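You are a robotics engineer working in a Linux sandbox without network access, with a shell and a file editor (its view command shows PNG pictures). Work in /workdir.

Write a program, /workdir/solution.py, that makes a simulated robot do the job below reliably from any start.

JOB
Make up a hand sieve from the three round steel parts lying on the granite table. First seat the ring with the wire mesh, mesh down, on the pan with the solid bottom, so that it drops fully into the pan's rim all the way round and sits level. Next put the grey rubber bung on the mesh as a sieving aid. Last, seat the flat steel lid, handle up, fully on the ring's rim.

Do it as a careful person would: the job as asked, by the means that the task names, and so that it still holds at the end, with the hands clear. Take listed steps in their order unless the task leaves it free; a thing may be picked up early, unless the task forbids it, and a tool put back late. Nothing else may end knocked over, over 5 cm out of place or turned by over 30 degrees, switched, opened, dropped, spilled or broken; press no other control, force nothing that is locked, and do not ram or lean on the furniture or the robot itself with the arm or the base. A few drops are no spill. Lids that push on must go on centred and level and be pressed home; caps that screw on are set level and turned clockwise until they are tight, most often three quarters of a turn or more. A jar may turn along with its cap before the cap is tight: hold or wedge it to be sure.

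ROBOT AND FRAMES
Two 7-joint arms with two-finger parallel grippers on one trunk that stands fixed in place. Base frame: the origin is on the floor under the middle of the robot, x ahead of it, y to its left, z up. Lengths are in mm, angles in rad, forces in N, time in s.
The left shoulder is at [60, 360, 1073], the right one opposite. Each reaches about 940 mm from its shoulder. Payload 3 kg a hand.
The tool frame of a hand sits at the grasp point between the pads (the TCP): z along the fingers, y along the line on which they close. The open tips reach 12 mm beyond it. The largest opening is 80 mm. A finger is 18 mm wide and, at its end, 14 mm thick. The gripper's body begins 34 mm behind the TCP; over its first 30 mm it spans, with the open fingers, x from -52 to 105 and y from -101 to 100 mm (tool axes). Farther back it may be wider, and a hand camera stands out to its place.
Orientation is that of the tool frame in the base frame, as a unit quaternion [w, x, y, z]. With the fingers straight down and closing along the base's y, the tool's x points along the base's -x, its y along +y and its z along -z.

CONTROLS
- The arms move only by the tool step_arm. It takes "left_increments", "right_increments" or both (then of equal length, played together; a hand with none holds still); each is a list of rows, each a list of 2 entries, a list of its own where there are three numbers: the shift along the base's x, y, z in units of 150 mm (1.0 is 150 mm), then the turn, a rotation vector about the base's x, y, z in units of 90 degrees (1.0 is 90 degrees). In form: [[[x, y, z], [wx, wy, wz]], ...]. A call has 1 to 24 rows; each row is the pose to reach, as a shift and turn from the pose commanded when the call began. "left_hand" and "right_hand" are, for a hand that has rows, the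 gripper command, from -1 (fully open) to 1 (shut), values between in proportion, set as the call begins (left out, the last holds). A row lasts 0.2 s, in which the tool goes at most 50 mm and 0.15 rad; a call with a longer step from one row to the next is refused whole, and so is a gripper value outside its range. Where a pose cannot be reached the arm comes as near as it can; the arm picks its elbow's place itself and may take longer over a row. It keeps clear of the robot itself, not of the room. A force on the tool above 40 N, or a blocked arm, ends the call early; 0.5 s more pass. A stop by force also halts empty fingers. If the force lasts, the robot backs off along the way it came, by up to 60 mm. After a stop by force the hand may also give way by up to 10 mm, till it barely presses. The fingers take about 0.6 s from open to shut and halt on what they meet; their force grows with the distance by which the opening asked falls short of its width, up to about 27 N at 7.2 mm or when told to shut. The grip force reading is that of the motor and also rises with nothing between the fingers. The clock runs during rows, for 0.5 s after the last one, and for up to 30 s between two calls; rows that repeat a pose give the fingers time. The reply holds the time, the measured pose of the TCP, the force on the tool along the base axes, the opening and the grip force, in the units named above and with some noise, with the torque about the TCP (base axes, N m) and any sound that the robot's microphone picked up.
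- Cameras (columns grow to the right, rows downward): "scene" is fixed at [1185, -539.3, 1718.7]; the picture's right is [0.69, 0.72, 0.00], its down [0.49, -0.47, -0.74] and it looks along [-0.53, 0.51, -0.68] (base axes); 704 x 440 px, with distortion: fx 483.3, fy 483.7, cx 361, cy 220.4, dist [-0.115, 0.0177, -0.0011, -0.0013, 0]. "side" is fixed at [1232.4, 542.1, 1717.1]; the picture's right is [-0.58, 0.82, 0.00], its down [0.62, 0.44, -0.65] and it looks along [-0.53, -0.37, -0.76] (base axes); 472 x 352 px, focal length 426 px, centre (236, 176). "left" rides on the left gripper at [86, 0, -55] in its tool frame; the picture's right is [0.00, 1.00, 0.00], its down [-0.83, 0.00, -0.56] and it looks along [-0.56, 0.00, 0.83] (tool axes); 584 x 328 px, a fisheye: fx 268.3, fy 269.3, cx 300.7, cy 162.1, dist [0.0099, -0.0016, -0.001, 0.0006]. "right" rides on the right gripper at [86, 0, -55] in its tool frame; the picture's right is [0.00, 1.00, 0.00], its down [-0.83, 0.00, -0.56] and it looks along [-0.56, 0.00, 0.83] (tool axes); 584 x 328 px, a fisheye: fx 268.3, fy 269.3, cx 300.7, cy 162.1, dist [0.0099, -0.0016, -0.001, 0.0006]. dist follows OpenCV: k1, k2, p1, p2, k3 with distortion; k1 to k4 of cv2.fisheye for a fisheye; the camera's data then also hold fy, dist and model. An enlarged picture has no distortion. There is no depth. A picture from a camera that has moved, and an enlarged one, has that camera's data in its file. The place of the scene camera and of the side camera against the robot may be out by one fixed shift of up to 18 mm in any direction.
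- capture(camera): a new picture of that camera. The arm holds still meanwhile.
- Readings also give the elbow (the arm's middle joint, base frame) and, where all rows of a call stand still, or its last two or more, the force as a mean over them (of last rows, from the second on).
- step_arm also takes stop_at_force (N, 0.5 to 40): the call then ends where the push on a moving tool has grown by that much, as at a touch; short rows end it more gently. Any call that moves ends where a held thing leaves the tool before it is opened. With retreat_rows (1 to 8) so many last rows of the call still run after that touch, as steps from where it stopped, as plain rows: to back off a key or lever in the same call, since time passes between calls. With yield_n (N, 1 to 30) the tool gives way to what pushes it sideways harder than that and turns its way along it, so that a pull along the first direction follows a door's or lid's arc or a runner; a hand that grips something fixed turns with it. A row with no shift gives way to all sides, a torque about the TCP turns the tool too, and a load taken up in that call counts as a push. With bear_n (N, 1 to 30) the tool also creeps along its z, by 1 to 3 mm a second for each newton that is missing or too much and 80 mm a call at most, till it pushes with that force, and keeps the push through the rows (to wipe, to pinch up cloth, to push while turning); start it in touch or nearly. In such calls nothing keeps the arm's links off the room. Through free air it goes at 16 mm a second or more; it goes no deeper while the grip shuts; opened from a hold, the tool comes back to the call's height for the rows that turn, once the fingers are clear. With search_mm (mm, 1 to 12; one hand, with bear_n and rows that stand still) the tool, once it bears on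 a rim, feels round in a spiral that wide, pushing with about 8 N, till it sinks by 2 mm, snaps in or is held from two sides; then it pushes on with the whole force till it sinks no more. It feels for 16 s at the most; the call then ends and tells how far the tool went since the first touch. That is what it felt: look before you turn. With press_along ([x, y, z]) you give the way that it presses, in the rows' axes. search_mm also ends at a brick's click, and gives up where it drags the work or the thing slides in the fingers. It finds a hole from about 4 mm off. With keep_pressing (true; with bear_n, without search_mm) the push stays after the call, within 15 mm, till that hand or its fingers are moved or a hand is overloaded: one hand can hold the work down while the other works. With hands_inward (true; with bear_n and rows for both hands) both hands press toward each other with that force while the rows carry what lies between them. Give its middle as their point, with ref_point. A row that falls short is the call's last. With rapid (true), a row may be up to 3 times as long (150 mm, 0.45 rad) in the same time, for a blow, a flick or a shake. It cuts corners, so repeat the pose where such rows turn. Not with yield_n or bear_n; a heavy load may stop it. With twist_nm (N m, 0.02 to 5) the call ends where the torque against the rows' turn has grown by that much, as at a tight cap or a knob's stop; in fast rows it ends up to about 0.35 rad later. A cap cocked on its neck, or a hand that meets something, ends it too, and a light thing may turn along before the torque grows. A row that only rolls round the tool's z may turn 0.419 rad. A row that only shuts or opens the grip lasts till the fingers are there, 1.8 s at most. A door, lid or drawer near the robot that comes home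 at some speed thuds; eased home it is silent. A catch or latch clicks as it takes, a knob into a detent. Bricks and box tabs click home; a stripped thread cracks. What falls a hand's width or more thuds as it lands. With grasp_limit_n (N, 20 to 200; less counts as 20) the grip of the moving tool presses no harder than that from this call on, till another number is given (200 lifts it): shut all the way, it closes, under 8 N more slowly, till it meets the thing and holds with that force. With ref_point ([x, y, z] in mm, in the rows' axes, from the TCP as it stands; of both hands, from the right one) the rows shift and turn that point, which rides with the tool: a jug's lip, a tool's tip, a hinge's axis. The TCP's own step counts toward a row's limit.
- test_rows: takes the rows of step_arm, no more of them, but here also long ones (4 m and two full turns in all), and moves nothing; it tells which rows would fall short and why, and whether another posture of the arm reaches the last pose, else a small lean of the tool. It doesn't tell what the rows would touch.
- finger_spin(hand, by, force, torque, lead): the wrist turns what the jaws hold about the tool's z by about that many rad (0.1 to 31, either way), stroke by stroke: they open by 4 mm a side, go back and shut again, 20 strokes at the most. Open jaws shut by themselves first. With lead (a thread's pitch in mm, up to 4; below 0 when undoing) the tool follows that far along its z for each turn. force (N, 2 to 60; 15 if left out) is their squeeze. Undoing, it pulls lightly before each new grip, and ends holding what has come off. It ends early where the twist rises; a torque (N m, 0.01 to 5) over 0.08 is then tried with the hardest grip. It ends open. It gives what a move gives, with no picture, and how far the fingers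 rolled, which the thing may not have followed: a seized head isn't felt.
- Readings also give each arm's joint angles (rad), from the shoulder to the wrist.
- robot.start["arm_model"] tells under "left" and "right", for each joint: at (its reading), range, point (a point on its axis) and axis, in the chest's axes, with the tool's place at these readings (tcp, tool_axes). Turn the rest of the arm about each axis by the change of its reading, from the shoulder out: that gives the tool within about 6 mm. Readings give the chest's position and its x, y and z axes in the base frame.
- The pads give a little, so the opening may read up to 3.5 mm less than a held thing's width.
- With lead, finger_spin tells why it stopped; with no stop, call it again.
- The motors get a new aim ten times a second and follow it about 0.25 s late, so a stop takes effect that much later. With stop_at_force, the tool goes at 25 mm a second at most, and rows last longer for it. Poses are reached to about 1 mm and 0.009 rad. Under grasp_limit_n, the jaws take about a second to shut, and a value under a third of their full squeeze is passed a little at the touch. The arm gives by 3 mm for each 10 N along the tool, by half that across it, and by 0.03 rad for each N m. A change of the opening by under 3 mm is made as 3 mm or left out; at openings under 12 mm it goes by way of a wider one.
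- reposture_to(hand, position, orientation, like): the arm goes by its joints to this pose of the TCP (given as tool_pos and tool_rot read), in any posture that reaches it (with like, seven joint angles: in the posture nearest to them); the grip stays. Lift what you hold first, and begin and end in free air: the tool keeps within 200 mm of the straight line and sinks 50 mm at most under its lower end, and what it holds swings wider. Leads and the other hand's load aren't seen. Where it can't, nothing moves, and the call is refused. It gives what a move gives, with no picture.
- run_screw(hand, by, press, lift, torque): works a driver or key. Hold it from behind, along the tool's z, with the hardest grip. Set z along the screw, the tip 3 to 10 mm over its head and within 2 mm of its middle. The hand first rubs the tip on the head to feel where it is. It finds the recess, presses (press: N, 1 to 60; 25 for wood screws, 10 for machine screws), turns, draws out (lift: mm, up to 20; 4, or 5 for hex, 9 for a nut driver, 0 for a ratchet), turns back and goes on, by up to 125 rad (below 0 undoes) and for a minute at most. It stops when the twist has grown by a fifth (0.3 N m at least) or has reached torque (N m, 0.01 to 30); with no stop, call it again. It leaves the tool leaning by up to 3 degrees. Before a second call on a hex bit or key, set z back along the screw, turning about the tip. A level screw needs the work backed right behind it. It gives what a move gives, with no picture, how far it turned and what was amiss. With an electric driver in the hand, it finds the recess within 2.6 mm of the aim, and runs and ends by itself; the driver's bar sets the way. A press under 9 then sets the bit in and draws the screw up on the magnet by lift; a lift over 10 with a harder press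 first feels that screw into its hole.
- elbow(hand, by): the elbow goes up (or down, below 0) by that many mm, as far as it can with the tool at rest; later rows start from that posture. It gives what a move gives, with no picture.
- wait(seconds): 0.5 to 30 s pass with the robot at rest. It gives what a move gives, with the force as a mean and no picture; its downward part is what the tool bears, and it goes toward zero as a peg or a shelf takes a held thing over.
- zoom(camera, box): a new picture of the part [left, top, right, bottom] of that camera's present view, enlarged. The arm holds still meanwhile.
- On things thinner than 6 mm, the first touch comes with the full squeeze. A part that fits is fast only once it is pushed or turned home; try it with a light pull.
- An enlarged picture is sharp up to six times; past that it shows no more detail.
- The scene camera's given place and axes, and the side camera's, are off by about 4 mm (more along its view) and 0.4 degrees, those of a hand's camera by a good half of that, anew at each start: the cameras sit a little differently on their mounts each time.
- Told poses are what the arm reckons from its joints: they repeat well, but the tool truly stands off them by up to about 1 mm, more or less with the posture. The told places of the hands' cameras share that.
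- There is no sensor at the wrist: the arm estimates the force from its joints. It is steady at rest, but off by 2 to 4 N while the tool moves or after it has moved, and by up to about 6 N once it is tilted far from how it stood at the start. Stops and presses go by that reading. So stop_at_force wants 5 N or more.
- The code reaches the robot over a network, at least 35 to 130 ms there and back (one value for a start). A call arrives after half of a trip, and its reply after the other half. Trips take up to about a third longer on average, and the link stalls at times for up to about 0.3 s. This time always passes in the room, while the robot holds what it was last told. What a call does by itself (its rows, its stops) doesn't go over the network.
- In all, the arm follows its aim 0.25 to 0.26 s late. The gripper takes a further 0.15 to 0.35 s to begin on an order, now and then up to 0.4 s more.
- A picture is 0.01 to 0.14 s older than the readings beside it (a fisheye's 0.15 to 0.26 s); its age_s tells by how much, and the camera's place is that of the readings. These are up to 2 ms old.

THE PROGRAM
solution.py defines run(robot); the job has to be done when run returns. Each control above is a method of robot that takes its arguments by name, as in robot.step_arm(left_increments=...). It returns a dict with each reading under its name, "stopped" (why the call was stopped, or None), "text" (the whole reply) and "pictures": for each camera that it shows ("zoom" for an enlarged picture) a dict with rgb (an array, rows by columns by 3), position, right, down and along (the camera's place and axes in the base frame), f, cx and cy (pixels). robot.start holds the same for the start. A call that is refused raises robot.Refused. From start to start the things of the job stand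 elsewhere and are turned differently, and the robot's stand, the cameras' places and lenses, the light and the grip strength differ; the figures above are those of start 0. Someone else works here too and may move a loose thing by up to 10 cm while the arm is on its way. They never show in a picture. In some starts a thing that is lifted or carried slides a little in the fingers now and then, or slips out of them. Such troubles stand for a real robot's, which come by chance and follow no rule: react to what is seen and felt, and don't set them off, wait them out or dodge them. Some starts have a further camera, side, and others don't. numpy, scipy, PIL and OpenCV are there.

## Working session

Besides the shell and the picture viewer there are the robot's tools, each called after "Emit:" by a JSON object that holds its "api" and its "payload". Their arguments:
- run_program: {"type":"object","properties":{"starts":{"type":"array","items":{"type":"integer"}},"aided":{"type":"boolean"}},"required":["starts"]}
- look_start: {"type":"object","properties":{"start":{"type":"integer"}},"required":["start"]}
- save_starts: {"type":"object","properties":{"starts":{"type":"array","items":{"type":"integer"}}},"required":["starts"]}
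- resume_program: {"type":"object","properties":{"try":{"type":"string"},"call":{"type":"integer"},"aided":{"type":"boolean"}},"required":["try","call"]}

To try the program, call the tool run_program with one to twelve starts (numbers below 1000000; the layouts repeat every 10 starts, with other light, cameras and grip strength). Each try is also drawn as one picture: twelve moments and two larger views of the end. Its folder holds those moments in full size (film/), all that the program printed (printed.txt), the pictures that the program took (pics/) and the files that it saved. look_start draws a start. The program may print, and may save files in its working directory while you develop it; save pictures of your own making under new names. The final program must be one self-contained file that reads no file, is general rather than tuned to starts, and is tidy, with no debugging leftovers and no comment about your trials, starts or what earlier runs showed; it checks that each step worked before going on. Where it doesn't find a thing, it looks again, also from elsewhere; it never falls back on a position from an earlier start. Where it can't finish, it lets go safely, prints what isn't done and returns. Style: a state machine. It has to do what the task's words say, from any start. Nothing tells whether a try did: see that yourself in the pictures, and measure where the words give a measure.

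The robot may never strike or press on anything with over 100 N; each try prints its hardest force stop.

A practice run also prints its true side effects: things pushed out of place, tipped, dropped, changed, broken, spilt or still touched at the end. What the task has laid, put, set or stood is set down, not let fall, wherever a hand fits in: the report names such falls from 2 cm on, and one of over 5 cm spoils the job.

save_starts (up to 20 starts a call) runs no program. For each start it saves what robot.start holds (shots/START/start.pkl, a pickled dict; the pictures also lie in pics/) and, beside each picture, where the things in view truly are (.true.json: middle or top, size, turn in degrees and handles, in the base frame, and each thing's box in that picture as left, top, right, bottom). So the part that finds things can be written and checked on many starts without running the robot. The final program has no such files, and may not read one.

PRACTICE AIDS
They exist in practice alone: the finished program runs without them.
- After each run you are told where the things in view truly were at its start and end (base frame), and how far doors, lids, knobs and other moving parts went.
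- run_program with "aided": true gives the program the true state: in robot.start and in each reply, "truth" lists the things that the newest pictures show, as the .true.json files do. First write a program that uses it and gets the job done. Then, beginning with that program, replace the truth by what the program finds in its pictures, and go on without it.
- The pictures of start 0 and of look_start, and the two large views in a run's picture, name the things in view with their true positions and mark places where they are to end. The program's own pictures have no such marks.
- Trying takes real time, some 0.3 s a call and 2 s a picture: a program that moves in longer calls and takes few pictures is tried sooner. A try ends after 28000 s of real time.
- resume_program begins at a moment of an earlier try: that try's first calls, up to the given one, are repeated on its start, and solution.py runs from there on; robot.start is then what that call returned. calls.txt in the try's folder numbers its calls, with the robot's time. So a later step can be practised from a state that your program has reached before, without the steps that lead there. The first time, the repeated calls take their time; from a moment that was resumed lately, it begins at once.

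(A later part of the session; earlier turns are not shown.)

View /workdir/runs/024_start1202/film.png

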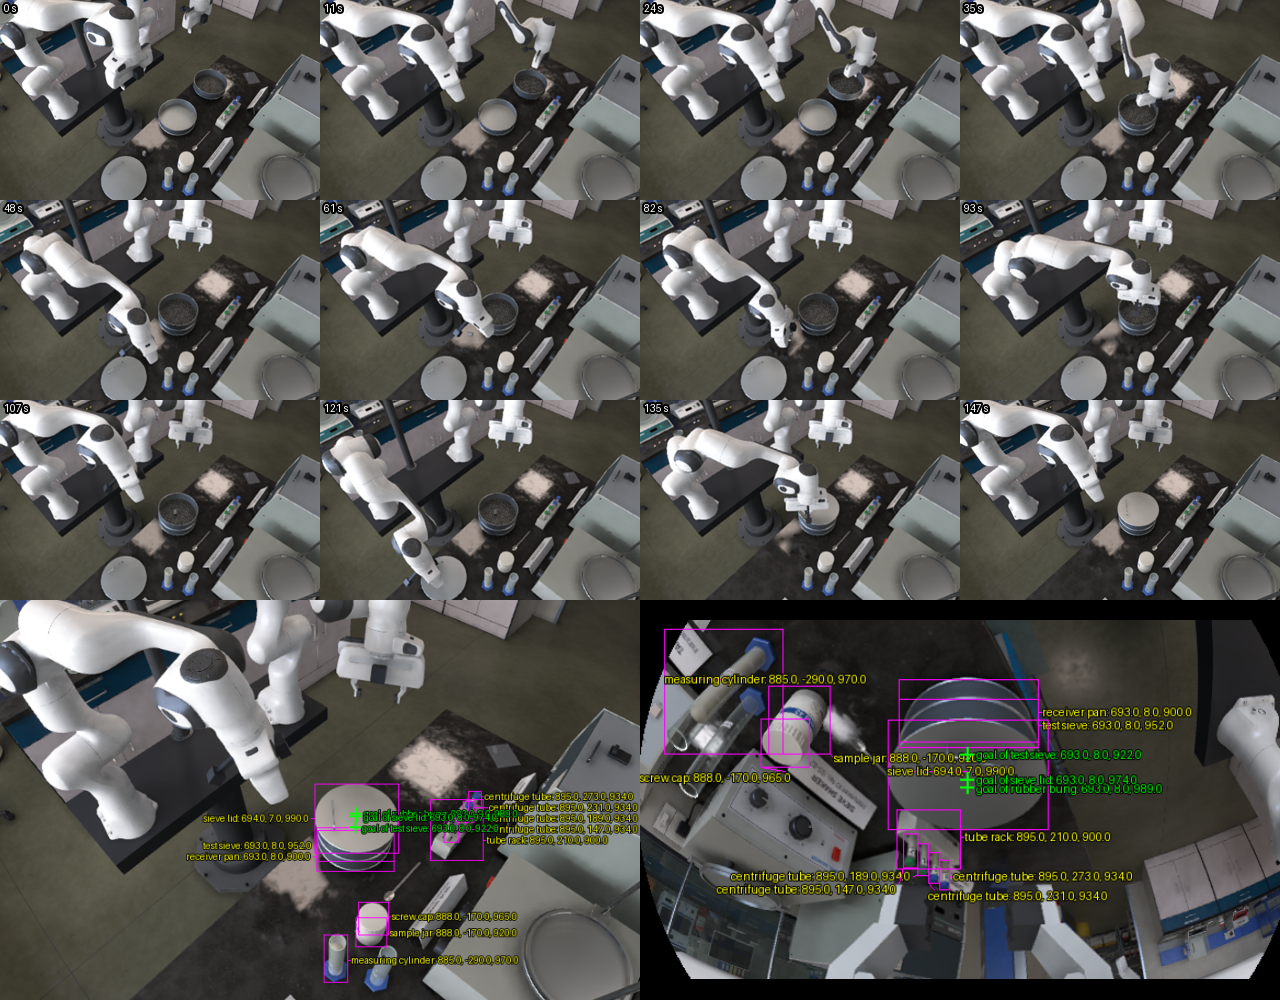

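View /workdir/runs/024_start5646/film.png

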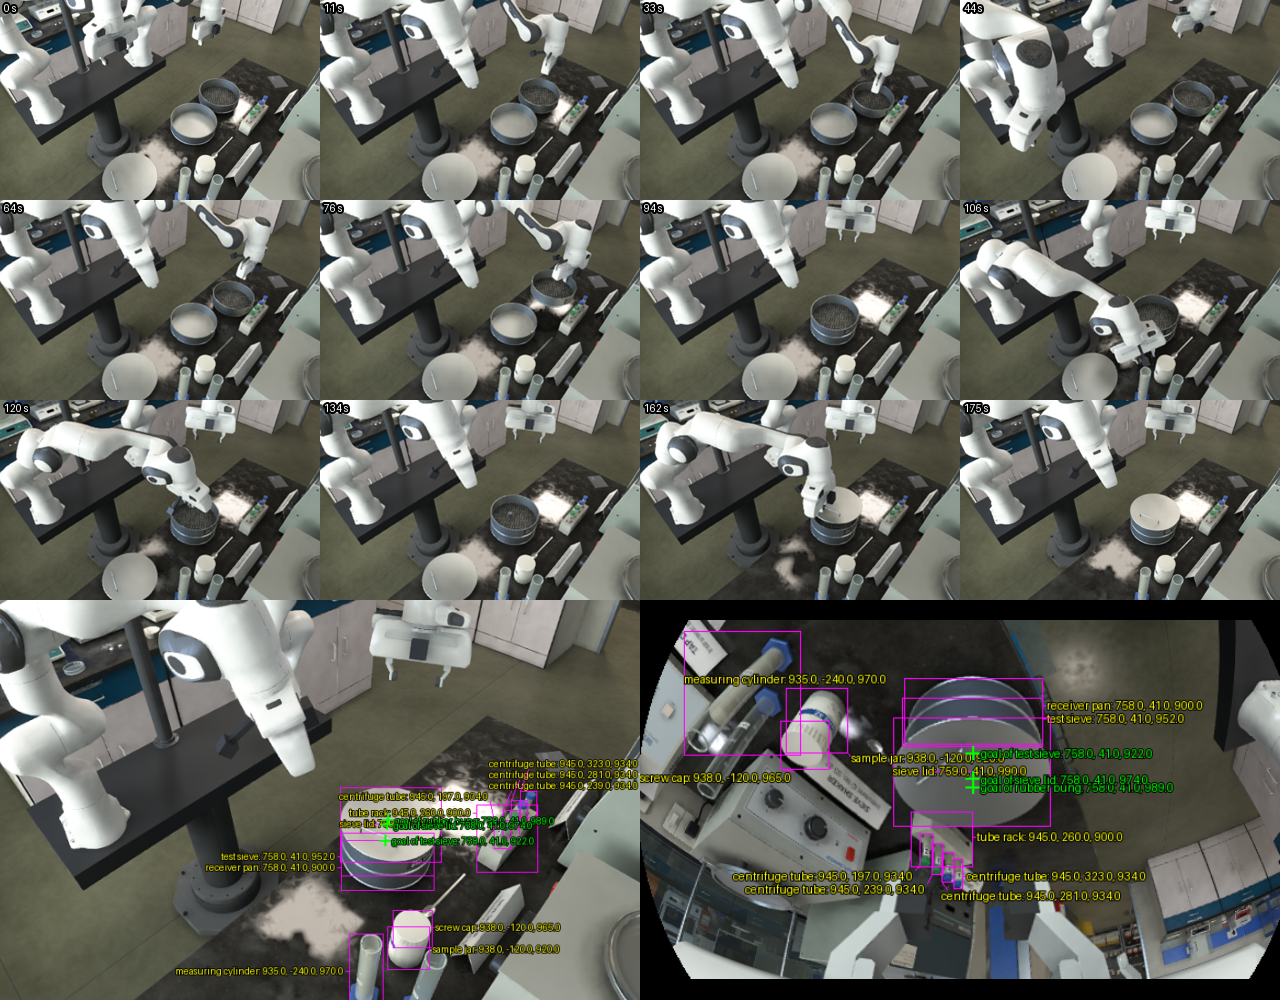

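```bash
cd /workdir; cat > dev/t18.py <<'P'
import cv2, numpy as np
sets=[('024_start4535',['002_left','008_left','010_left','016_left']),('024_start5646',['002_left','007_left','013_left','018_left'])]
ims=[]
for r,ns in sets:
    for n in ns:
        im=cv2.imread(f'/workdir/runs/{r}/pics/{n}.png'); im=cv2.resize(im,(584,328))
        cv2.putText(im,f'{r} {n}',(4,16),0,0.5,(0,255,255),1); ims.append(im)
cv2.imwrite('/workdir/v/r24.png',np.vstack([np.hstack(ims[i:i+2]) for i in range(0,8,2)]))
P
python3 dev/t18.py; cat runs/024_start4535/pics/008_left.json | head -c 900
```

```text
{"position": [524.4, 427.7, 1054.1], "right": [-0.4984, 0.867, -0.0002], "down": [0.7181, 0.4128, 0.5603], "along": [0.4859, 0.2792, -0.8283], "f": 268.3, "cx": 300.7, "cy": 162.1, "fy": 269.3, "dist": [0.0099, -0.0016, -0.001, 0.0006], "model": "fisheye", "age_s": 0.214}
```

View /workdir/v/r24.png

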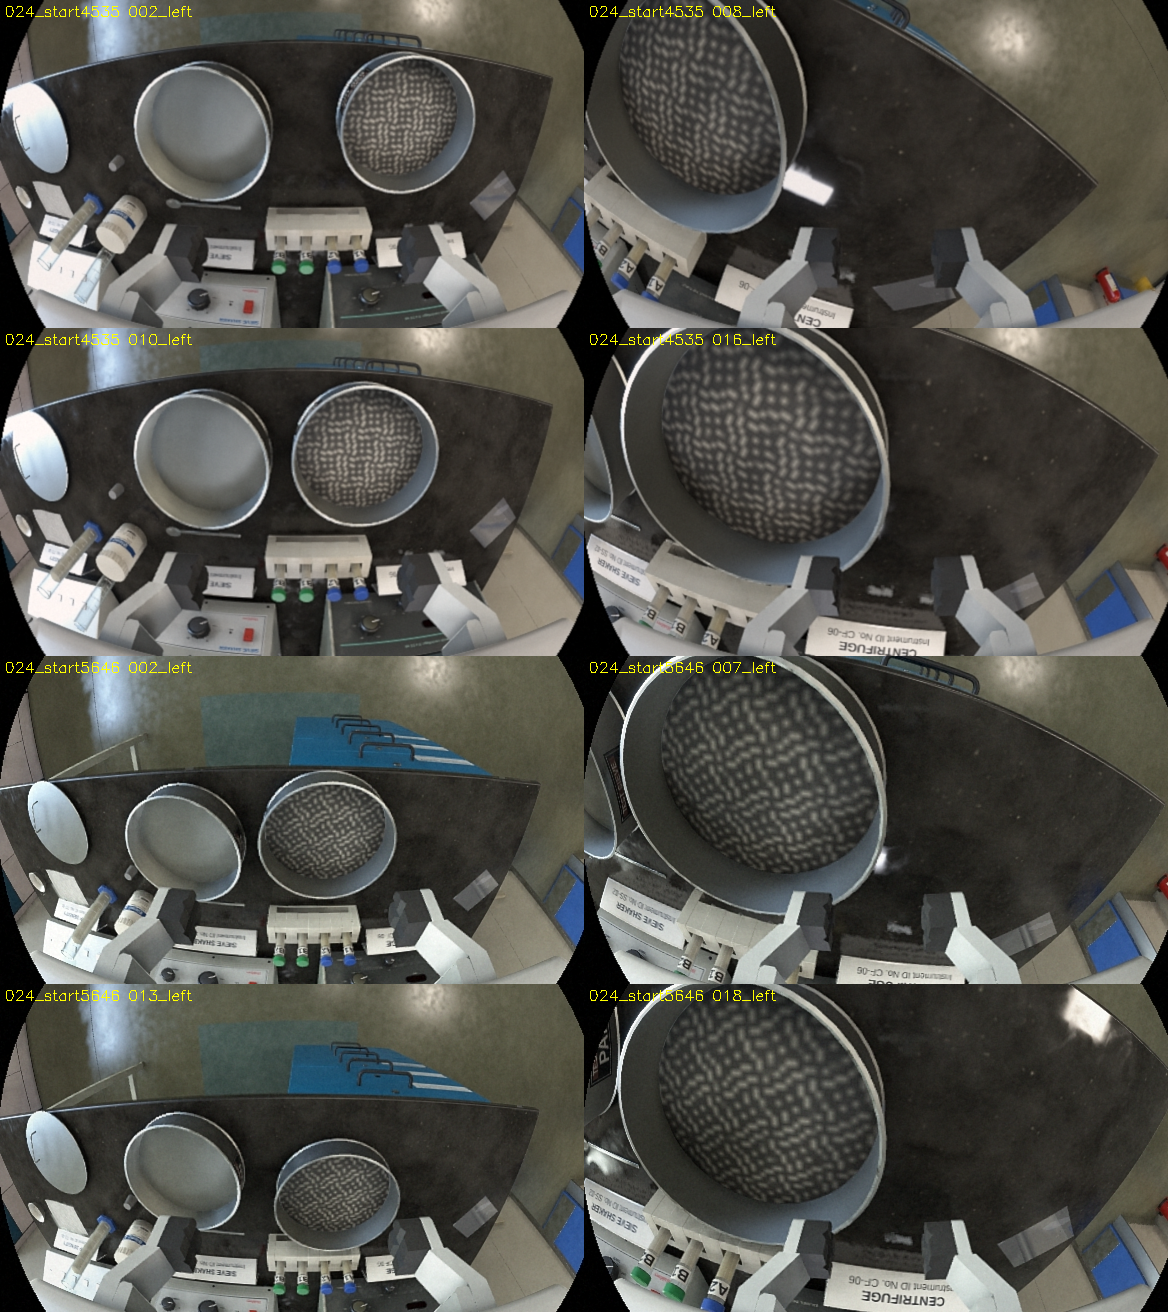

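Emit:
{"api": "run_program", "payload": {"starts": [403520,514631,625742,736853,847964,958075,169186,270297,381408,492519,603626,714735], "aided": false}}

```text
start 403520: the program ran to its end; ended at 110 s after 69 calls; force stops 0; side effects: none; picture: runs/025_start403520/film.png
truly, at the start (base frame, mm): test sieve middle [724.0, 441.0, 900.0], turned 1.0 degrees; pan sieve rim top [777.0, 91.0, 922.0], turned 143.0 degrees; rubber bung middle [673.0, -115.0, 883.0], turned -97.0 degrees; sieve lid middle [728.0, -375.0, 886.0], turned -168.0 degrees; 850 micron sieve rim top [724.0, 441.0, 922.0], turned -83.0 degrees
truly, at the end (base frame, mm): test sieve middle [777.0, 91.0, 952.0], turned -11.0 degrees; pan sieve rim top [777.0, 91.0, 922.0], turned 143.0 degrees; rubber bung middle [757.0, 79.0, 947.0], turned -97.0 degrees; sieve lid middle [777.0, 91.0, 990.0], turned -90.0 degrees; 850 micron sieve rim top [777.0, 91.0, 974.0], turned -95.0 degrees; screw cap middle [938.0, -120.0, 965.0], turned -97.0 degrees; centrifuge tube middle [945.0, 239.0, 934.0], turned -92.0 degrees; centrifuge tube middle [945.0, 281.0, 934.0], turned -98.0 degrees; centrifuge tube middle [945.0, 197.0, 934.0], turned -87.0 degrees; centrifuge tube middle [945.0, 323.0, 934.0], turned -93.0 degrees; receiver pan middle [777.0, 91.0, 900.0], turned 163.0 degrees; sample jar middle [938.0, -120.0, 920.0], turned -97.0 degrees; measuring cylinder middle [935.0, -240.0, 970.0], turned -86.0 degrees; tube rack middle [945.0, 260.0, 900.0], turned -90.0 degrees; lab spoon middle [920.0, 44.0, 872.0], turned -92.0 degrees
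truly, parts that move: blue pedestal top drawer slides from 0 (shut) to 400 (open) mm: 0 at the start, 0 to 0 on the way, 0 at the end; centrifuge start button slides from 0 (shut) to 2 (open) mm: -0 at the start, -0 to -0 on the way, -0 at the end; centrifuge timer knob turns from 0 (shut) to 120 (open) degrees: 0 at the start, 0 to 0 on the way, 0 at the end; blue pedestal second drawer slides from 0 (shut) to 400 (open) mm: 0 at the start, 0 to 0 on the way, 0 at the end; sieve shaker power switch turns from -7 (shut) to 7 (open) degrees: -7 at the start, -7 to -7 on the way, -7 at the end; centrifuge speed knob turns from 0 (shut) to 210 (open) degrees: 0 at the start, 0 to 0 on the way, 0 at the end; sieve shaker timer knob turns from 0 (shut) to 240 (open) degrees: 0 at the start, 0 to 0 on the way, 0 at the end
The hand sieve is made up.

start 514631: the program ran to its end; ended at 117 s after 70 calls; force stops 0; side effects: none; picture: runs/025_start514631/film.png
truly, at the start (base frame, mm): test sieve middle [750.0, 388.0, 900.0], turned 52.0 degrees; pan sieve rim top [754.0, 18.0, 922.0], turned 84.0 degrees; rubber bung middle [784.0, -171.0, 883.0], turned -138.0 degrees; sieve lid middle [770.0, -320.0, 886.0], turned 180.0 degrees; 850 micron sieve rim top [750.0, 388.0, 922.0], turned -32.0 degrees; receiver pan middle [754.0, 18.0, 900.0], turned 104.0 degrees; screw cap middle [938.0, -120.0, 965.0], turned -97.0 degrees; measuring cylinder middle [935.0, -240.0, 970.0], turned -86.0 degrees; sample jar middle [938.0, -120.0, 920.0], turned -97.0 degrees; measuring cylinder middle [1020.0, -195.0, 970.0], turned -95.0 degrees; lab spoon middle [920.0, 44.0, 872.0], turned -92.0 degrees; centrifuge tube middle [945.0, 323.0,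 934.0], turned -93.0 degrees
truly, at the end (base frame, mm): test sieve middle [755.0, 18.0, 952.0], turned 11.0 degrees; pan sieve rim top [754.0, 18.0, 922.0], turned 84.0 degrees; rubber bung middle [733.0, 7.0, 947.0], turned -119.0 degrees; sieve lid middle [755.0, 18.0, 990.0], turned -60.0 degrees; 850 micron sieve rim top [755.0, 18.0, 974.0], turned -73.0 degrees; screw cap middle [938.0, -120.0, 965.0], turned -97.0 degrees; receiver pan middle [754.0, 18.0, 900.0], turned 104.0 degrees; centrifuge tube middle [945.0, 197.0, 934.0], turned -87.0 degrees; centrifuge tube middle [945.0, 239.0, 934.0], turned -92.0 degrees; measuring cylinder middle [935.0, -240.0, 970.0], turned -86.0 degrees; centrifuge tube middle [945.0, 281.0, 934.0], turned -98.0 degrees; sample jar middle [938.0, -120.0, 920.0], turned -97.0 degrees; centrifuge tube middle [945.0, 323.0, 934.0], turned -93.0 degrees; tube rack middle [945.0, 260.0, 900.0], turned -90.0 degrees
truly, parts that move: blue pedestal top drawer slides from 0 (shut) to 400 (open) mm: 0 at the start, 0 to 0 on the way, 0 at the end; centrifuge timer knob turns from 0 (shut) to 120 (open) degrees: 0 at the start, 0 to 0 on the way, 0 at the end; centrifuge speed knob turns from 0 (shut) to 210 (open) degrees: 0 at the start, 0 to 0 on the way, 0 at the end; centrifuge start button slides from 0 (shut) to 2 (open) mm: -0 at the start, -0 to -0 on the way, -0 at the end; blue pedestal second drawer slides from 0 (shut) to 400 (open) mm: 0 at the start, 0 to 0 on the way, 0 at the end; sieve shaker power switch turns from -7 (shut) to 7 (open) degrees: -7 at the start, -7 to -7 on the way, -7 at the end; sieve shaker amplitude knob turns from 0 (shut) to 180 (open) degrees: 0 at the start, 0 to 0 on the way, 0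 at the end; sieve shaker timer knob turns from 0 (shut) to 240 (open) degrees: 0 at the start, 0 to 0 on the way, 0 at the end
The hand sieve is made up.

start 625742: the program ran to its end; ended at 110 s after 69 calls; force stops 0; side effects: none; picture: runs/025_start625742/film.png
truly, at the start (base frame, mm): test sieve middle [693.0, 327.0, 900.0], turned -70.0 degrees; pan sieve rim top [693.0, 8.0, 922.0], turned 164.0 degrees; rubber bung middle [701.0, -255.0, 883.0], turned -178.0 degrees; sieve lid middle [715.0, -404.0, 886.0], turned -95.0 degrees; 850 micron sieve rim top [693.0, 327.0, 922.0], turned -154.0 degrees; receiver pan middle [693.0, 8.0, 900.0], turned -176.0 degrees; screw cap middle [888.0, -170.0, 965.0], turned -97.0 degrees; sample jar middle [888.0, -170.0, 920.0], turned -97.0 degrees; measuring cylinder middle [885.0, -290.0, 970.0], turned -86.0 degrees; lab spoon middle [870.0, -6.0, 872.0], turned -92.0 degrees; centrifuge tube middle [895.0, 273.0, 934.0], turned -93.0 degrees; centrifuge tube middle [895.0, 231.0, 934.0], turned -98.0 degrees
truly, at the end (base frame, mm): test sieve middle [693.0, 7.0, 952.0], turned -107.0 degrees; pan sieve rim top [693.0, 8.0, 922.0], turned 164.0 degrees; rubber bung middle [692.0, 9.0, 947.0], turned -133.0 degrees; sieve lid middle [693.0, 7.0, 990.0], turned -29.0 degrees; 850 micron sieve rim top [693.0, 7.0, 974.0], turned 169.0 degrees; screw cap middle [888.0, -170.0, 965.0], turned -97.0 degrees; receiver pan middle [693.0, 8.0, 900.0], turned -176.0 degrees; centrifuge tube middle [895.0, 189.0, 934.0], turned -92.0 degrees; centrifuge tube middle [895.0, 147.0, 934.0], turned -87.0 degrees; centrifuge tube middle [895.0, 231.0, 934.0], turned -98.0 degrees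; centrifuge tube middle [895.0, 273.0, 934.0], turned -93.0 degrees; measuring cylinder middle [885.0, -290.0, 970.0], turned -86.0 degrees; sample jar middle [888.0, -170.0, 920.0], turned -97.0 degrees; tube rack middle [895.0, 210.0, 900.0], turned -90.0 degrees
truly, parts that move: blue pedestal top drawer slides from 0 (shut) to 400 (open) mm: 0 at the start, 0 to 0 on the way, 0 at the end; centrifuge timer knob turns from 0 (shut) to 120 (open) degrees: 0 at the start, 0 to 0 on the way, 0 at the end; centrifuge speed knob turns from 0 (shut) to 210 (open) degrees: 0 at the start, 0 to 0 on the way, 0 at the end; centrifuge start button slides from 0 (shut) to 2 (open) mm: -0 at the start, -0 to -0 on the way, -0 at the end; blue pedestal second drawer slides from 0 (shut) to 400 (open) mm: 0 at the start, 0 to 0 on the way, 0 at the end; sieve shaker power switch turns from -7 (shut) to 7 (open) degrees: -7 at the start, -7 to -7 on the way, -7 at the end; sieve shaker amplitude knob turns from 0 (shut) to 180 (open) degrees: 0 at the start, 0 to 0 on the way, 0 at the end; tapped density tester on button slides from 0 (shut) to 2 (open) mm: -0 at the start, -0 to -0 on the way, -0 at the end
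The hand sieve is made up.

start 736853: the program ran to its end; ended at 115 s after 69 calls; force stops 0; side effects: none; picture: runs/025_start736853/film.png
truly, at the start (base frame, mm): test sieve middle [744.0, 403.0, 900.0], turned 25.0 degrees; pan sieve rim top [767.0, 52.0, 922.0], turned -19.0 degrees; rubber bung middle [720.0, -173.0, 883.0], turned -26.0 degrees; sieve lid middle [722.0, -416.0, 886.0], turned 92.0 degrees; 850 micron sieve rim top [744.0, 403.0, 922.0], turned -59.0 degrees; screw cap middle [938.0, -120.0, 965.0], turned -97.0 degrees; measuring cylinder middle [935.0, -240.0, 970.0], turned -86.0 degrees; sample jar middle [938.0, -120.0, 920.0], turned -97.0 degrees; receiver pan middle [767.0, 52.0, 900.0], turned 1.0 degrees; centrifuge tube middle [945.0, 323.0, 934.0], turned -93.0 degrees; centrifuge tube middle [945.0, 281.0, 934.0], turned -98.0 degrees; measuring cylinder middle [1020.0, -195.0, 970.0], turned -95.0 degrees; centrifuge tube middle [945.0, 239.0, 934.0], turned -92.0 degrees
truly, at the end (base frame, mm): test sieve middle [767.0, 51.0, 952.0], turned -15.0 degrees; pan sieve rim top [767.0, 52.0, 922.0], turned -19.0 degrees; rubber bung middle [730.0, 30.0, 947.0], turned -26.0 degrees; sieve lid middle [768.0, 52.0, 990.0], turned 0.0 degrees; 850 micron sieve rim top [767.0, 51.0, 974.0], turned -99.0 degrees; screw cap middle [938.0, -120.0, 965.0], turned -97.0 degrees; receiver pan middle [767.0, 52.0, 900.0], turned 1.0 degrees; centrifuge tube middle [945.0, 239.0, 934.0], turned -92.0 degrees; centrifuge tube middle [945.0, 197.0, 934.0], turned -87.0 degrees; centrifuge tube middle [945.0, 281.0, 934.0], turned -98.0 degrees; centrifuge tube middle [945.0, 323.0, 934.0], turned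 -93.0 degrees; measuring cylinder middle [935.0, -240.0, 970.0], turned -86.0 degrees; sample jar middle [938.0, -120.0, 920.0], turned -97.0 degrees; tube rack middle [945.0, 260.0, 900.0], turned -90.0 degrees; measuring cylinder middle [1020.0, -195.0, 970.0], turned -95.0 degrees
truly, parts that move: blue pedestal top drawer slides from 0 (shut) to 400 (open) mm: 0 at the start, 0 to 0 on the way, 0 at the end; centrifuge timer knob turns from 0 (shut) to 120 (open) degrees: 0 at the start, 0 to 0 on the way, 0 at the end; centrifuge start button slides from 0 (shut) to 2 (open) mm: -0 at the start, -0 to -0 on the way, -0 at the end; blue pedestal second drawer slides from 0 (shut) to 400 (open) mm: 0 at the start, 0 to 0 on the way, 0 at the end; centrifuge speed knob turns from 0 (shut) to 210 (open) degrees: 0 at the start, 0 to 0 on the way, 0 at the end; sieve shaker power switch turns from -7 (shut) to 7 (open) degrees: -7 at the start, -7 to -7 on the way, -7 at the end; sieve shaker amplitude knob turns from 0 (shut) to 180 (open) degrees: 0 at the start, 0 to 0 on the way, 0 at the end; sieve shaker timer knob turns from 0 (shut) to 240 (open) degrees: 0 at the start, 0 to 0 on the way, 0 at the end
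The hand sieve is made up.

start 847964: the program ran to its end; ended at 117 s after 69 calls; force stops 0; side effects: none; picture: runs/025_start847964/film.png
truly, at the start (base frame, mm): test sieve middle [698.0, 330.0, 900.0], turned -32.0 degrees; pan sieve rim top [695.0, -45.0, 922.0], turned -5.0 degrees; rubber bung middle [633.0, -217.0, 883.0], turned 49.0 degrees; sieve lid middle [720.0, -370.0, 886.0], turned 180.0 degrees; 850 micron sieve rim top [698.0, 330.0, 922.0], turned -116.0 degrees; receiver pan middle [695.0, -45.0, 900.0], turned 15.0 degrees; screw cap middle [888.0, -170.0, 965.0], turned -97.0 degrees; sample jar middle [888.0, -170.0, 920.0], turned -97.0 degrees; measuring cylinder middle [885.0, -290.0, 970.0], turned -86.0 degrees; lab spoon middle [870.0, -6.0, 872.0], turned -92.0 degrees; measuring cylinder middle [970.0, -245.0, 970.0], turned -95.0 degrees; centrifuge tube middle [895.0, 273.0, 934.0], turned -93.0 degrees; centrifuge tube middle [895.0, 231.0, 934.0], turned -98.0 degrees
truly, at the end (base frame, mm): test sieve middle [695.0, -46.0, 952.0], turned -66.0 degrees; pan sieve rim top [695.0, -45.0, 922.0], turned -5.0 degrees; rubber bung middle [695.0, -45.0, 947.0], turned 95.0 degrees; sieve lid middle [695.0, -46.0, 990.0], turned -30.0 degrees; 850 micron sieve rim top [695.0, -46.0, 974.0], turned -150.0 degrees; screw cap middle [888.0, -170.0, 965.0], turned -97.0 degrees; receiver pan middle [695.0, -45.0, 900.0], turned 15.0 degrees; centrifuge tube middle [895.0, 147.0, 934.0], turned -87.0 degrees; measuring cylinder middle [885.0, -290.0, 970.0], turned -86.0 degrees; centrifuge tube middle [895.0, 189.0, 934.0], turned -92.0 degrees; centrifuge tube middle [895.0, 231.0, 934.0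], turned -98.0 degrees; sample jar middle [888.0, -170.0, 920.0], turned -97.0 degrees; centrifuge tube middle [895.0, 273.0, 934.0], turned -93.0 degrees; tube rack middle [895.0, 210.0, 900.0], turned -90.0 degrees
truly, parts that move: blue pedestal top drawer slides from 0 (shut) to 400 (open) mm: 0 at the start, 0 to 0 on the way, 0 at the end; centrifuge timer knob turns from 0 (shut) to 120 (open) degrees: 0 at the start, 0 to 0 on the way, 0 at the end; centrifuge speed knob turns from 0 (shut) to 210 (open) degrees: 0 at the start, 0 to 0 on the way, 0 at the end; centrifuge start button slides from 0 (shut) to 2 (open) mm: -0 at the start, -0 to -0 on the way, -0 at the end; blue pedestal second drawer slides from 0 (shut) to 400 (open) mm: 0 at the start, 0 to 0 on the way, 0 at the end; sieve shaker power switch turns from -7 (shut) to 7 (open) degrees: -7 at the start, -7 to -7 on the way, -7 at the end; sieve shaker timer knob turns from 0 (shut) to 240 (open) degrees: 0 at the start, 0 to 0 on the way, 0 at the end; sieve shaker amplitude knob turns from 0 (shut) to 180 (open) degrees: 0 at the start, 0 to 0 on the way, 0 at the end
The hand sieve is made up.

start 958075: the program ran to its end; ended at 135 s after 81 calls; force stops 0; side effects: none; picture: runs/025_start958075/film.png
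truly, at the start (base frame, mm): test sieve middle [648.0, 383.0, 900.0], turned -29.0 degrees; pan sieve rim top [664.0, 86.0, 922.0], turned -97.0 degrees; rubber bung middle [726.0, -114.0, 883.0], turned -47.0 degrees; sieve lid middle [647.0, -343.0, 886.0], turned -1.0 degrees; 850 micron sieve rim top [648.0, 383.0, 922.0], turned -113.0 degrees; screw cap middle [838.0, -120.0, 965.0], turned -97.0 degrees; receiver pan middle [664.0, 86.0, 900.0], turned -77.0 degrees; sample jar middle [838.0, -120.0, 920.0], turned -97.0 degrees; measuring cylinder middle [835.0, -240.0, 970.0], turned -86.0 degrees; centrifuge tube middle [845.0, 323.0, 934.0], turned -93.0 degrees; centrifuge tube middle [845.0, 281.0, 934.0], turned -98.0 degrees; lab spoon middle [820.0, 44.0, 872.0], turned -92.0 degrees; centrifuge tube middle [845.0, 239.0, 934.0], turned -92.0 degrees; measuring cylinder middle [920.0, -195.0, 970.0], turned -95.0 degrees; tube rack middle [845.0, 260.0, 900.0], turned -90.0 degrees
truly, at the end (base frame, mm): test sieve middle [664.0, 85.0, 952.0], turned -64.0 degrees; pan sieve rim top [664.0, 86.0, 922.0], turned -97.0 degrees; rubber bung middle [663.0, 89.0, 947.0], turned -62.0 degrees; sieve lid middle [664.0, 85.0, 990.0], turned 45.0 degrees; 850 micron sieve rim top [664.0, 85.0, 974.0], turned -148.0 degrees; screw cap middle [838.0, -120.0, 965.0], turned -97.0 degrees; receiver pan middle [664.0, 86.0, 900.0], turned -77.0 degrees; centrifuge tube middle [845.0, 239.0, 934.0], turned -92.0 degrees; centrifuge tube middle [845.0, 281.0, 934.0], turned -98.0 degrees; centrifuge tube middle [845.0, 197.0, 934.0], turned -87.0 degrees; centrifuge tube middle [845.0, 323.0, 934.0], turned -93.0 degrees; sample jar middle [838.0, -120.0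, 920.0], turned -97.0 degrees; measuring cylinder middle [835.0, -240.0, 970.0], turned -86.0 degrees; tube rack middle [845.0, 260.0, 900.0], turned -90.0 degrees; lab spoon middle [820.0, 44.0, 872.0], turned -92.0 degrees
truly, parts that move: blue pedestal top drawer slides from 0 (shut) to 400 (open) mm: 0 at the start, 0 to 0 on the way, 0 at the end; centrifuge timer knob turns from 0 (shut) to 120 (open) degrees: 0 at the start, 0 to 0 on the way, 0 at the end; centrifuge speed knob turns from 0 (shut) to 210 (open) degrees: 0 at the start, 0 to 0 on the way, 0 at the end; centrifuge start button slides from 0 (shut) to 2 (open) mm: -0 at the start, -0 to -0 on the way, -0 at the end; blue pedestal second drawer slides from 0 (shut) to 400 (open) mm: 0 at the start, 0 to 0 on the way, 0 at the end; sieve shaker power switch turns from -7 (shut) to 7 (open) degrees: -7 at the start, -7 to -7 on the way, -7 at the end; sieve shaker timer knob turns from 0 (shut) to 240 (open) degrees: 0 at the start, 0 to 0 on the way, 0 at the end; sieve shaker amplitude knob turns from 0 (shut) to 180 (open) degrees: 0 at the start, 0 to 0 on the way, 0 at the end
Setback with the ring (grasp): the fingers stand 0.0 mm apart and have no firm hold of it
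The hand sieve is made up.

start 169186: the program ran to its end; ended at 115 s after 71 calls; force stops 1, the hardest at 40 N; side effects: none; picture: runs/025_start169186/film.png
truly, at the start (base frame, mm): test sieve middle [740.0, 274.0, 900.0], turned 90.0 degrees; pan sieve rim top [758.0, 41.0, 922.0], turned 160.0 degrees; rubber bung middle [847.0, -120.0, 883.0], turned -18.0 degrees; sieve lid middle [739.0, -317.0, 886.0], turned -24.0 degrees; 850 micron sieve rim top [740.0, 274.0, 922.0], turned 6.0 degrees; screw cap middle [938.0, -120.0, 965.0], turned -97.0 degrees; measuring cylinder middle [935.0, -240.0, 970.0], turned -86.0 degrees; receiver pan middle [758.0, 41.0, 900.0], turned -180.0 degrees
truly, at the end (base frame, mm): test sieve middle [759.0, 40.0, 952.0], turned 62.0 degrees; pan sieve rim top [758.0, 41.0, 922.0], turned 160.0 degrees; rubber bung middle [737.0, 37.0, 947.0], turned -76.0 degrees; sieve lid middle [759.0, 39.0, 990.0], turned 0.0 degrees; 850 micron sieve rim top [759.0, 40.0, 974.0], turned -22.0 degrees; screw cap middle [938.0, -120.0, 965.0], turned -97.0 degrees; receiver pan middle [758.0, 41.0, 900.0], turned -180.0 degrees; centrifuge tube middle [945.0, 197.0, 934.0], turned -87.0 degrees; centrifuge tube middle [945.0, 239.0, 934.0], turned -92.0 degrees; centrifuge tube middle [945.0, 281.0, 934.0], turned -98.0 degrees; measuring cylinder middle [935.0, -240.0, 970.0], turned -86.0 degrees; sample jar middle [938.0, -120.0, 920.0], turned -97.0 degrees; centrifuge tube middle [945.0, 323.0, 934.0], turned -93.0 degrees; tube rack middle [945.0, 260.0, 900.0], turned -90.0 degrees
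truly, parts that move: blue pedestal top drawer slides from 0 (shut) to 400 (open) mm: 0 at the start, 0 to 0 on the way, 0 at the end; centrifuge speed knob turns from 0 (shut) to 210 (open) degrees: 0 at the start, 0 to 0 on the way, 0 at the end; centrifuge timer knob turns from 0 (shut) to 120 (open) degrees: 0 at the start, 0 to 0 on the way, 0 at the end; blue pedestal second drawer slides from 0 (shut) to 400 (open) mm: 0 at the start, 0 to 0 on the way, 0 at the end; sieve shaker power switch turns from -7 (shut) to 7 (open) degrees: -7 at the start, -7 to -7 on the way, -7 at the end; sieve shaker amplitude knob turns from 0 (shut) to 180 (open) degrees: 0 at the start, 0 to 0 on the way, 0 at the end; sieve shaker timer knob turns from 0 (shut) to 240 (open) degrees: 0 at the start, 0 to 0 on the way, 0 at the end
The hand sieve is made up.

start 270297: the program ran to its end; ended at 119 s after 69 calls; force stops 0; side effects: none; picture: runs/025_start270297/film.png
truly, at the start (base frame, mm): test sieve middle [675.0, 390.0, 900.0], turned -79.0 degrees; pan sieve rim top [720.0, 70.0, 922.0], turned 160.0 degrees; rubber bung middle [649.0, -66.0, 883.0], turned -119.0 degrees; sieve lid middle [694.0, -255.0, 886.0], turned 175.0 degrees; 850 micron sieve rim top [675.0, 390.0, 922.0], turned -163.0 degrees; receiver pan middle [720.0, 70.0, 900.0], turned 180.0 degrees; screw cap middle [888.0, -70.0, 965.0], turned -97.0 degrees
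truly, at the end (base frame, mm): test sieve middle [720.0, 70.0, 952.0], turned -118.0 degrees; pan sieve rim top [720.0, 70.0, 922.0], turned 160.0 degrees; rubber bung middle [699.0, 51.0, 947.0], turned -89.0 degrees; sieve lid middle [721.0, 70.0, 990.0], turned -44.0 degrees; 850 micron sieve rim top [720.0, 70.0, 974.0], turned 158.0 degrees; screw cap middle [888.0, -70.0, 965.0], turned -97.0 degrees; centrifuge tube middle [895.0, 247.0, 934.0], turned -87.0 degrees; receiver pan middle [720.0, 70.0, 900.0], turned 180.0 degrees; centrifuge tube middle [895.0, 289.0, 934.0], turned -92.0 degrees; measuring cylinder middle [885.0, -190.0, 970.0], turned -86.0 degrees; centrifuge tube middle [895.0, 331.0, 934.0], turned -98.0 degrees; sample jar middle [888.0, -70.0, 920.0], turned -97.0 degrees; centrifuge tube middle [895.0, 373.0, 934.0], turned -93.0 degrees; tube rack middle [895.0, 310.0, 900.0], turned -90.0 degrees; measuring cylinder middle [970.0, -145.0, 970.0], turned -95.0 degrees
truly, parts that move: blue pedestal top drawer slides from 0 (shut) to 400 (open) mm: 0 at the start, 0 to 0 on the way, 0 at the end; centrifuge timer knob turns from 0 (shut) to 120 (open) degrees: 0 at the start, 0 to 0 on the way, 0 at the end; blue pedestal second drawer slides from 0 (shut) to 400 (open) mm: 0 at the start, 0 to 0 on the way, 0 at the end; centrifuge speed knob turns from 0 (shut) to 210 (open) degrees: 0 at the start, 0 to 0 on the way, 0 at the end; sieve shaker power switch turns from -7 (shut) to 7 (open) degrees: -7 at the start, -7 to -7 on the way, -7 at the end; sieve shaker amplitude knob turns from 0 (shut) to 180 (open) degrees: 0 at the start, 0 to 0 on the way, 0 at the end; sieve shaker timer knob turns from 0 (shut) to 240 (open) degrees: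 0 at the start, 0 to 0 on the way, 0 at the end
The hand sieve is made up.

start 381408: the program ran to its end; ended at 132 s after 81 calls; force stops 0; side effects: none; picture: runs/025_start381408/film.png
truly, at the start (base frame, mm): test sieve middle [701.0, 257.0, 900.0], turned 97.0 degrees; pan sieve rim top [720.0, 20.0, 922.0], turned 160.0 degrees; rubber bung middle [694.0, -165.0, 883.0], turned -79.0 degrees; sieve lid middle [720.0, -320.0, 886.0], turned 180.0 degrees; 850 micron sieve rim top [701.0, 257.0, 922.0], turned 13.0 degrees; screw cap middle [888.0, -120.0, 965.0], turned -97.0 degrees; receiver pan middle [720.0, 20.0, 900.0], turned 180.0 degrees; measuring cylinder middle [885.0, -240.0, 970.0], turned -86.0 degrees; sample jar middle [888.0, -120.0, 920.0], turned -97.0 degrees
truly, at the end (base frame, mm): test sieve middle [720.0, 20.0, 952.0], turned 62.0 degrees; pan sieve rim top [720.0, 20.0, 922.0], turned 160.0 degrees; rubber bung middle [721.0, 20.0, 947.0], turned -65.0 degrees; sieve lid middle [720.0, 20.0, 990.0], turned -30.0 degrees; 850 micron sieve rim top [720.0, 20.0, 974.0], turned -22.0 degrees; screw cap middle [888.0, -120.0, 965.0], turned -97.0 degrees; centrifuge tube middle [895.0, 197.0, 934.0], turned -87.0 degrees; receiver pan middle [720.0, 20.0, 900.0], turned 180.0 degrees; centrifuge tube middle [895.0, 239.0, 934.0], turned -92.0 degrees; measuring cylinder middle [885.0, -240.0, 970.0], turned -86.0 degrees; centrifuge tube middle [895.0, 281.0, 934.0], turned -98.0 degrees; sample jar middle [888.0, -120.0, 920.0], turned -97.0 degrees; centrifuge tube middle [895.0, 323.0, 934.0], turned -93.0 degrees; tube rack middle [895.0, 260.0, 900.0], turned -90.0 degrees; measuring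 cylinder middle [970.0, -195.0, 970.0], turned -95.0 degrees
truly, parts that move: blue pedestal top drawer slides from 0 (shut) to 400 (open) mm: 0 at the start, 0 to 0 on the way, 0 at the end; centrifuge speed knob turns from 0 (shut) to 210 (open) degrees: 0 at the start, 0 to 0 on the way, 0 at the end; centrifuge timer knob turns from 0 (shut) to 120 (open) degrees: 0 at the start, 0 to 0 on the way, 0 at the end; blue pedestal second drawer slides from 0 (shut) to 400 (open) mm: 0 at the start, 0 to 0 on the way, 0 at the end; centrifuge start button slides from 0 (shut) to 2 (open) mm: -0 at the start, -0 to -0 on the way, -0 at the end; sieve shaker power switch turns from -7 (shut) to 7 (open) degrees: -7 at the start, -7 to -7 on the way, -7 at the end; sieve shaker amplitude knob turns from 0 (shut) to 180 (open) degrees: 0 at the start, 0 to 0 on the way, 0 at the end; sieve shaker timer knob turns from 0 (shut) to 240 (open) degrees: 0 at the start, 0 to 0 on the way, 0 at the end
Setback with the ring (grasp): the fingers stand 0.0 mm apart and have no firm hold of it
The hand sieve is made up.

start 492519: the program ran to its end; ended at 118 s after 70 calls; force stops 0; side effects: none; picture: runs/025_start492519/film.png
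truly, at the start (base frame, mm): test sieve middle [755.0, 230.0, 900.0], turned 94.0 degrees; pan sieve rim top [743.0, -9.0, 922.0], turned -27.0 degrees; rubber bung middle [730.0, -292.0, 883.0], turned -147.0 degrees; sieve lid middle [724.0, -442.0, 886.0], turned -177.0 degrees; 850 micron sieve rim top [755.0, 230.0, 922.0], turned 10.0 degrees; receiver pan middle [743.0, -9.0, 900.0], turned -7.0 degrees; measuring cylinder middle [935.0, -240.0, 970.0], turned -86.0 degrees; screw cap middle [938.0, -120.0, 965.0], turned -97.0 degrees
truly, at the end (base frame, mm): test sieve middle [743.0, -9.0, 952.0], turned 77.0 degrees; pan sieve rim top [743.0, -9.0, 922.0], turned -27.0 degrees; rubber bung middle [743.0, -10.0, 947.0], turned -131.0 degrees; sieve lid middle [743.0, -9.0, 990.0], turned -45.0 degrees; 850 micron sieve rim top [743.0, -9.0, 974.0], turned -7.0 degrees; screw cap middle [938.0, -120.0, 965.0], turned -97.0 degrees; receiver pan middle [743.0, -9.0, 900.0], turned -7.0 degrees; measuring cylinder middle [935.0, -240.0, 970.0], turned -86.0 degrees; centrifuge tube middle [945.0, 197.0, 934.0], turned -87.0 degrees; centrifuge tube middle [945.0, 239.0, 934.0], turned -92.0 degrees; centrifuge tube middle [945.0, 281.0, 934.0], turned -98.0 degrees; sample jar middle [938.0, -120.0, 920.0], turned -97.0 degrees; centrifuge tube middle [945.0, 323.0, 934.0], turned -93.0 degrees; tube rack middle [945.0, 260.0, 900.0], turned -90.0 degrees
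truly, parts that move: blue pedestal top drawer slides from 0 (shut) to 400 (open) mm: 0 at the start, 0 to 0 on the way, 0 at the end; centrifuge speed knob turns from 0 (shut) to 210 (open) degrees: 0 at the start, 0 to 0 on the way, 0 at the end; centrifuge timer knob turns from 0 (shut) to 120 (open) degrees: 0 at the start, 0 to 0 on the way, 0 at the end; blue pedestal second drawer slides from 0 (shut) to 400 (open) mm: 0 at the start, 0 to 0 on the way, 0 at the end; sieve shaker timer knob turns from 0 (shut) to 240 (open) degrees: 0 at the start, 0 to 0 on the way, 0 at the end; tapped density tester on button slides from 0 (shut) to 2 (open) mm: -0 at the start, -0 to -0 on the way, -0 at the end; tapped density tester ten taps button slides from 0 (shut) to 2 (open) mm: -0 at the start, -0 to -0 on the way, -0 at the end; sieve shaker amplitude knob turns from 0 (shut) to 180 (open) degrees: 0 at the start, 0 to 0 on the way, 0 at the end
The hand sieve is made up.

start 603626: the program ran to its end; ended at 151 s after 87 calls; force stops 0; side effects: none; picture: runs/025_start603626/film.png
truly, at the start (base frame, mm): test sieve middle [740.0, 274.0, 900.0], turned 90.0 degrees; pan sieve rim top [758.0, 41.0, 922.0], turned 160.0 degrees; rubber bung middle [847.0, -120.0, 883.0], turned -18.0 degrees; sieve lid middle [739.0, -317.0, 886.0], turned -24.0 degrees; 850 micron sieve rim top [740.0, 274.0, 922.0], turned 6.0 degrees; receiver pan middle [758.0, 41.0, 900.0], turned -180.0 degrees; screw cap middle [938.0, -120.0, 965.0], turned -97.0 degrees; measuring cylinder middle [935.0, -240.0, 970.0], turned -86.0 degrees; sample jar middle [938.0, -120.0, 920.0], turned -97.0 degrees; lab spoon middle [920.0, 45.0, 872.0],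 turned -92.0 degrees
truly, at the end (base frame, mm): test sieve middle [759.0, 40.0, 952.0], turned 62.0 degrees; pan sieve rim top [758.0, 41.0, 922.0], turned 160.0 degrees; rubber bung middle [737.0, 34.0, 947.0], turned -76.0 degrees; sieve lid middle [759.0, 40.0, 990.0], turned 0.0 degrees; 850 micron sieve rim top [759.0, 40.0, 974.0], turned -22.0 degrees; screw cap middle [938.0, -120.0, 965.0], turned -97.0 degrees; receiver pan middle [758.0, 41.0, 900.0], turned -180.0 degrees; centrifuge tube middle [945.0, 197.0, 934.0], turned -87.0 degrees; centrifuge tube middle [945.0, 239.0, 934.0], turned -92.0 degrees; centrifuge tube middle [945.0, 281.0, 934.0], turned -98.0 degrees; measuring cylinder middle [935.0, -240.0, 970.0], turned -86.0 degrees; centrifuge tube middle [945.0, 323.0, 934.0], turned -93.0 degrees; sample jar middle [938.0, -120.0, 920.0], turned -97.0 degrees; tube rack middle [945.0, 260.0, 900.0], turned -90.0 degrees
truly, parts that move: blue pedestal top drawer slides from 0 (shut) to 400 (open) mm: 0 at the start, 0 to 0 on the way, 0 at the end; centrifuge speed knob turns from 0 (shut) to 210 (open) degrees: 0 at the start, 0 to 0 on the way, 0 at the end; centrifuge timer knob turns from 0 (shut) to 120 (open) degrees: 0 at the start, 0 to 0 on the way, 0 at the end; centrifuge start button slides from 0 (shut) to 2 (open) mm: -0 at the start, -0 to -0 on the way, -0 at the end; sieve shaker power switch turns from -7 (shut) to 7 (open) degrees: -7 at the start, -7 to -7 on the way, -7 at the end; sieve shaker amplitude knob turns from 0 (shut) to 180 (open) degrees: 0 at the start, 0 to 0 on the way, 0 at the end; sieve shaker timer knob turns from 0 (shut) to 240 (open) degrees: 0 at the start, 0 to 0 on the way, 0 at the end
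Setback with the ring (grasp): the hand met something on its way down
The hand sieve is made up.

start 714735: the program ran to its end; ended at 116 s after 70 calls; force stops 0; side effects: none; picture: runs/025_start714735/film.png
truly, at the start (base frame, mm): test sieve middle [648.0, 383.0, 900.0], turned -29.0 degrees; pan sieve rim top [664.0, 86.0, 922.0], turned -97.0 degrees; rubber bung middle [726.0, -114.0, 883.0], turned -47.0 degrees; sieve lid middle [647.0, -343.0, 886.0], turned -1.0 degrees; 850 micron sieve rim top [648.0, 383.0, 922.0], turned -113.0 degrees; screw cap middle [838.0, -120.0, 965.0], turned -97.0 degrees; measuring cylinder middle [835.0, -240.0, 970.0], turned -86.0 degrees; sample jar middle [838.0, -120.0, 920.0], turned -97.0 degrees; receiver pan middle [664.0, 86.0, 900.0], turned -77.0 degrees; measuring cylinder middle [920.0, -195.0, 970.0], turned -95.0 degrees; lab spoon middle [820.0, 44.0, 872.0], turned -92.0 degrees; centrifuge tube middle [845.0, 323.0, 934.0], turned -93.0 degrees; sieve shaker amplitude knob middle [989.0, -78.0, 972.0], turned to 0.0 degrees (shut 0.0, open 180.0); centrifuge tube middle [845.0, 281.0, 934.0], turned -98.0 degrees
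truly, at the end (base frame, mm): test sieve middle [665.0, 85.0, 952.0], turned -66.0 degrees; pan sieve rim top [664.0, 86.0, 922.0], turned -97.0 degrees; rubber bung middle [665.0, 88.0, 947.0], turned -65.0 degrees; sieve lid middle [665.0, 85.0, 990.0], turned 44.0 degrees; 850 micron sieve rim top [665.0, 85.0, 974.0], turned -150.0 degrees; screw cap middle [838.0, -120.0, 965.0], turned -97.0 degrees; receiver pan middle [664.0, 86.0, 900.0], turned -77.0 degrees; centrifuge tube middle [845.0, 239.0, 934.0], turned -92.0 degrees; centrifuge tube middle [845.0, 281.0, 934.0], turned -98.0 degrees; centrifuge tube middle [845.0, 197.0, 934.0], turned -87.0 degrees; centrifuge tube middle [845.0, 323.0, 934.0], turned -93.0 degrees; sample jar middle [838.0, -120.0, 920.0], turned -97.0 degrees; measuring cylinder middle [835.0, -240.0, 970.0], turned -86.0 degrees; tube rack middle [845.0, 260.0, 900.0], turned -90.0 degrees; lab spoon middle [820.0, 44.0, 872.0], turned -92.0 degrees
truly, parts that move: sieve shaker amplitude knob turns from 0 (shut) to 180 (open) degrees: 0 at the start, 0 to 0 on the way, 0 at the end; blue pedestal top drawer slides from 0 (shut) to 400 (open) mm: 0 at the start, 0 to 0 on the way, 0 at the end; centrifuge timer knob turns from 0 (shut) to 120 (open) degrees: 0 at the start, 0 to 0 on the way, 0 at the end; centrifuge speed knob turns from 0 (shut) to 210 (open) degrees: 0 at the start, 0 to 0 on the way, 0 at the end; centrifuge start button slides from 0 (shut) to 2 (open) mm: -0 at the start, -0 to -0 on the way, -0 at the end; blue pedestal second drawer slides from 0 (shut) to 400 (open) mm: 0 at the start, 0 to 0 on the way, 0 at the end; sieve shaker power switch turns from -7 (shut) to 7 (open) degrees: -7 at the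 start, -7 to -7 on the way, -7 at the end; sieve shaker timer knob turns from 0 (shut) to 240 (open) degrees: 0 at the start, 0 to 0 on the way, 0 at the end
The hand sieve is made up.
```

```bash
cd /workdir; cmp solution.py dev/final.py && echo final; cat runs/025_start169186/printed.txt; paste runs/025_start169186/calls.txt <(cat runs/025_start403520/calls.txt) | column -t | cut -c1-120; ls runs/025_start169186/pics | grep png | tr '\n' ' '; ls runs/025_start169186/film
```

```text
final
The hand sieve is made up.
000_left.png 000_right.png 000_scene.png 000_side.png 002_left.png 003_right.png 004_zoom.png 007_left.png 016_right.png 017_zoom.png 018_zoom.png 020_zoom.png 023_zoom.png 026_zoom.png 032_zoom.png 036_right.png 037_zoom.png 046_left.png 057_left.png 058_right.png 059_zoom.png 063_right.png 073_left.png 074_zoom.png 075_zoom.png 078_zoom.png 080_zoom.png 084_zoom.png 089_zoom.png 00_0s.png
01_15s.png
02_21s.png
03_32s.png
04_44s.png
05_56s.png
06_63s.png
07_75s.png
08_88s.png
09_101s.png
10_107s.png
11_115s.pngbash: column: command not found
```

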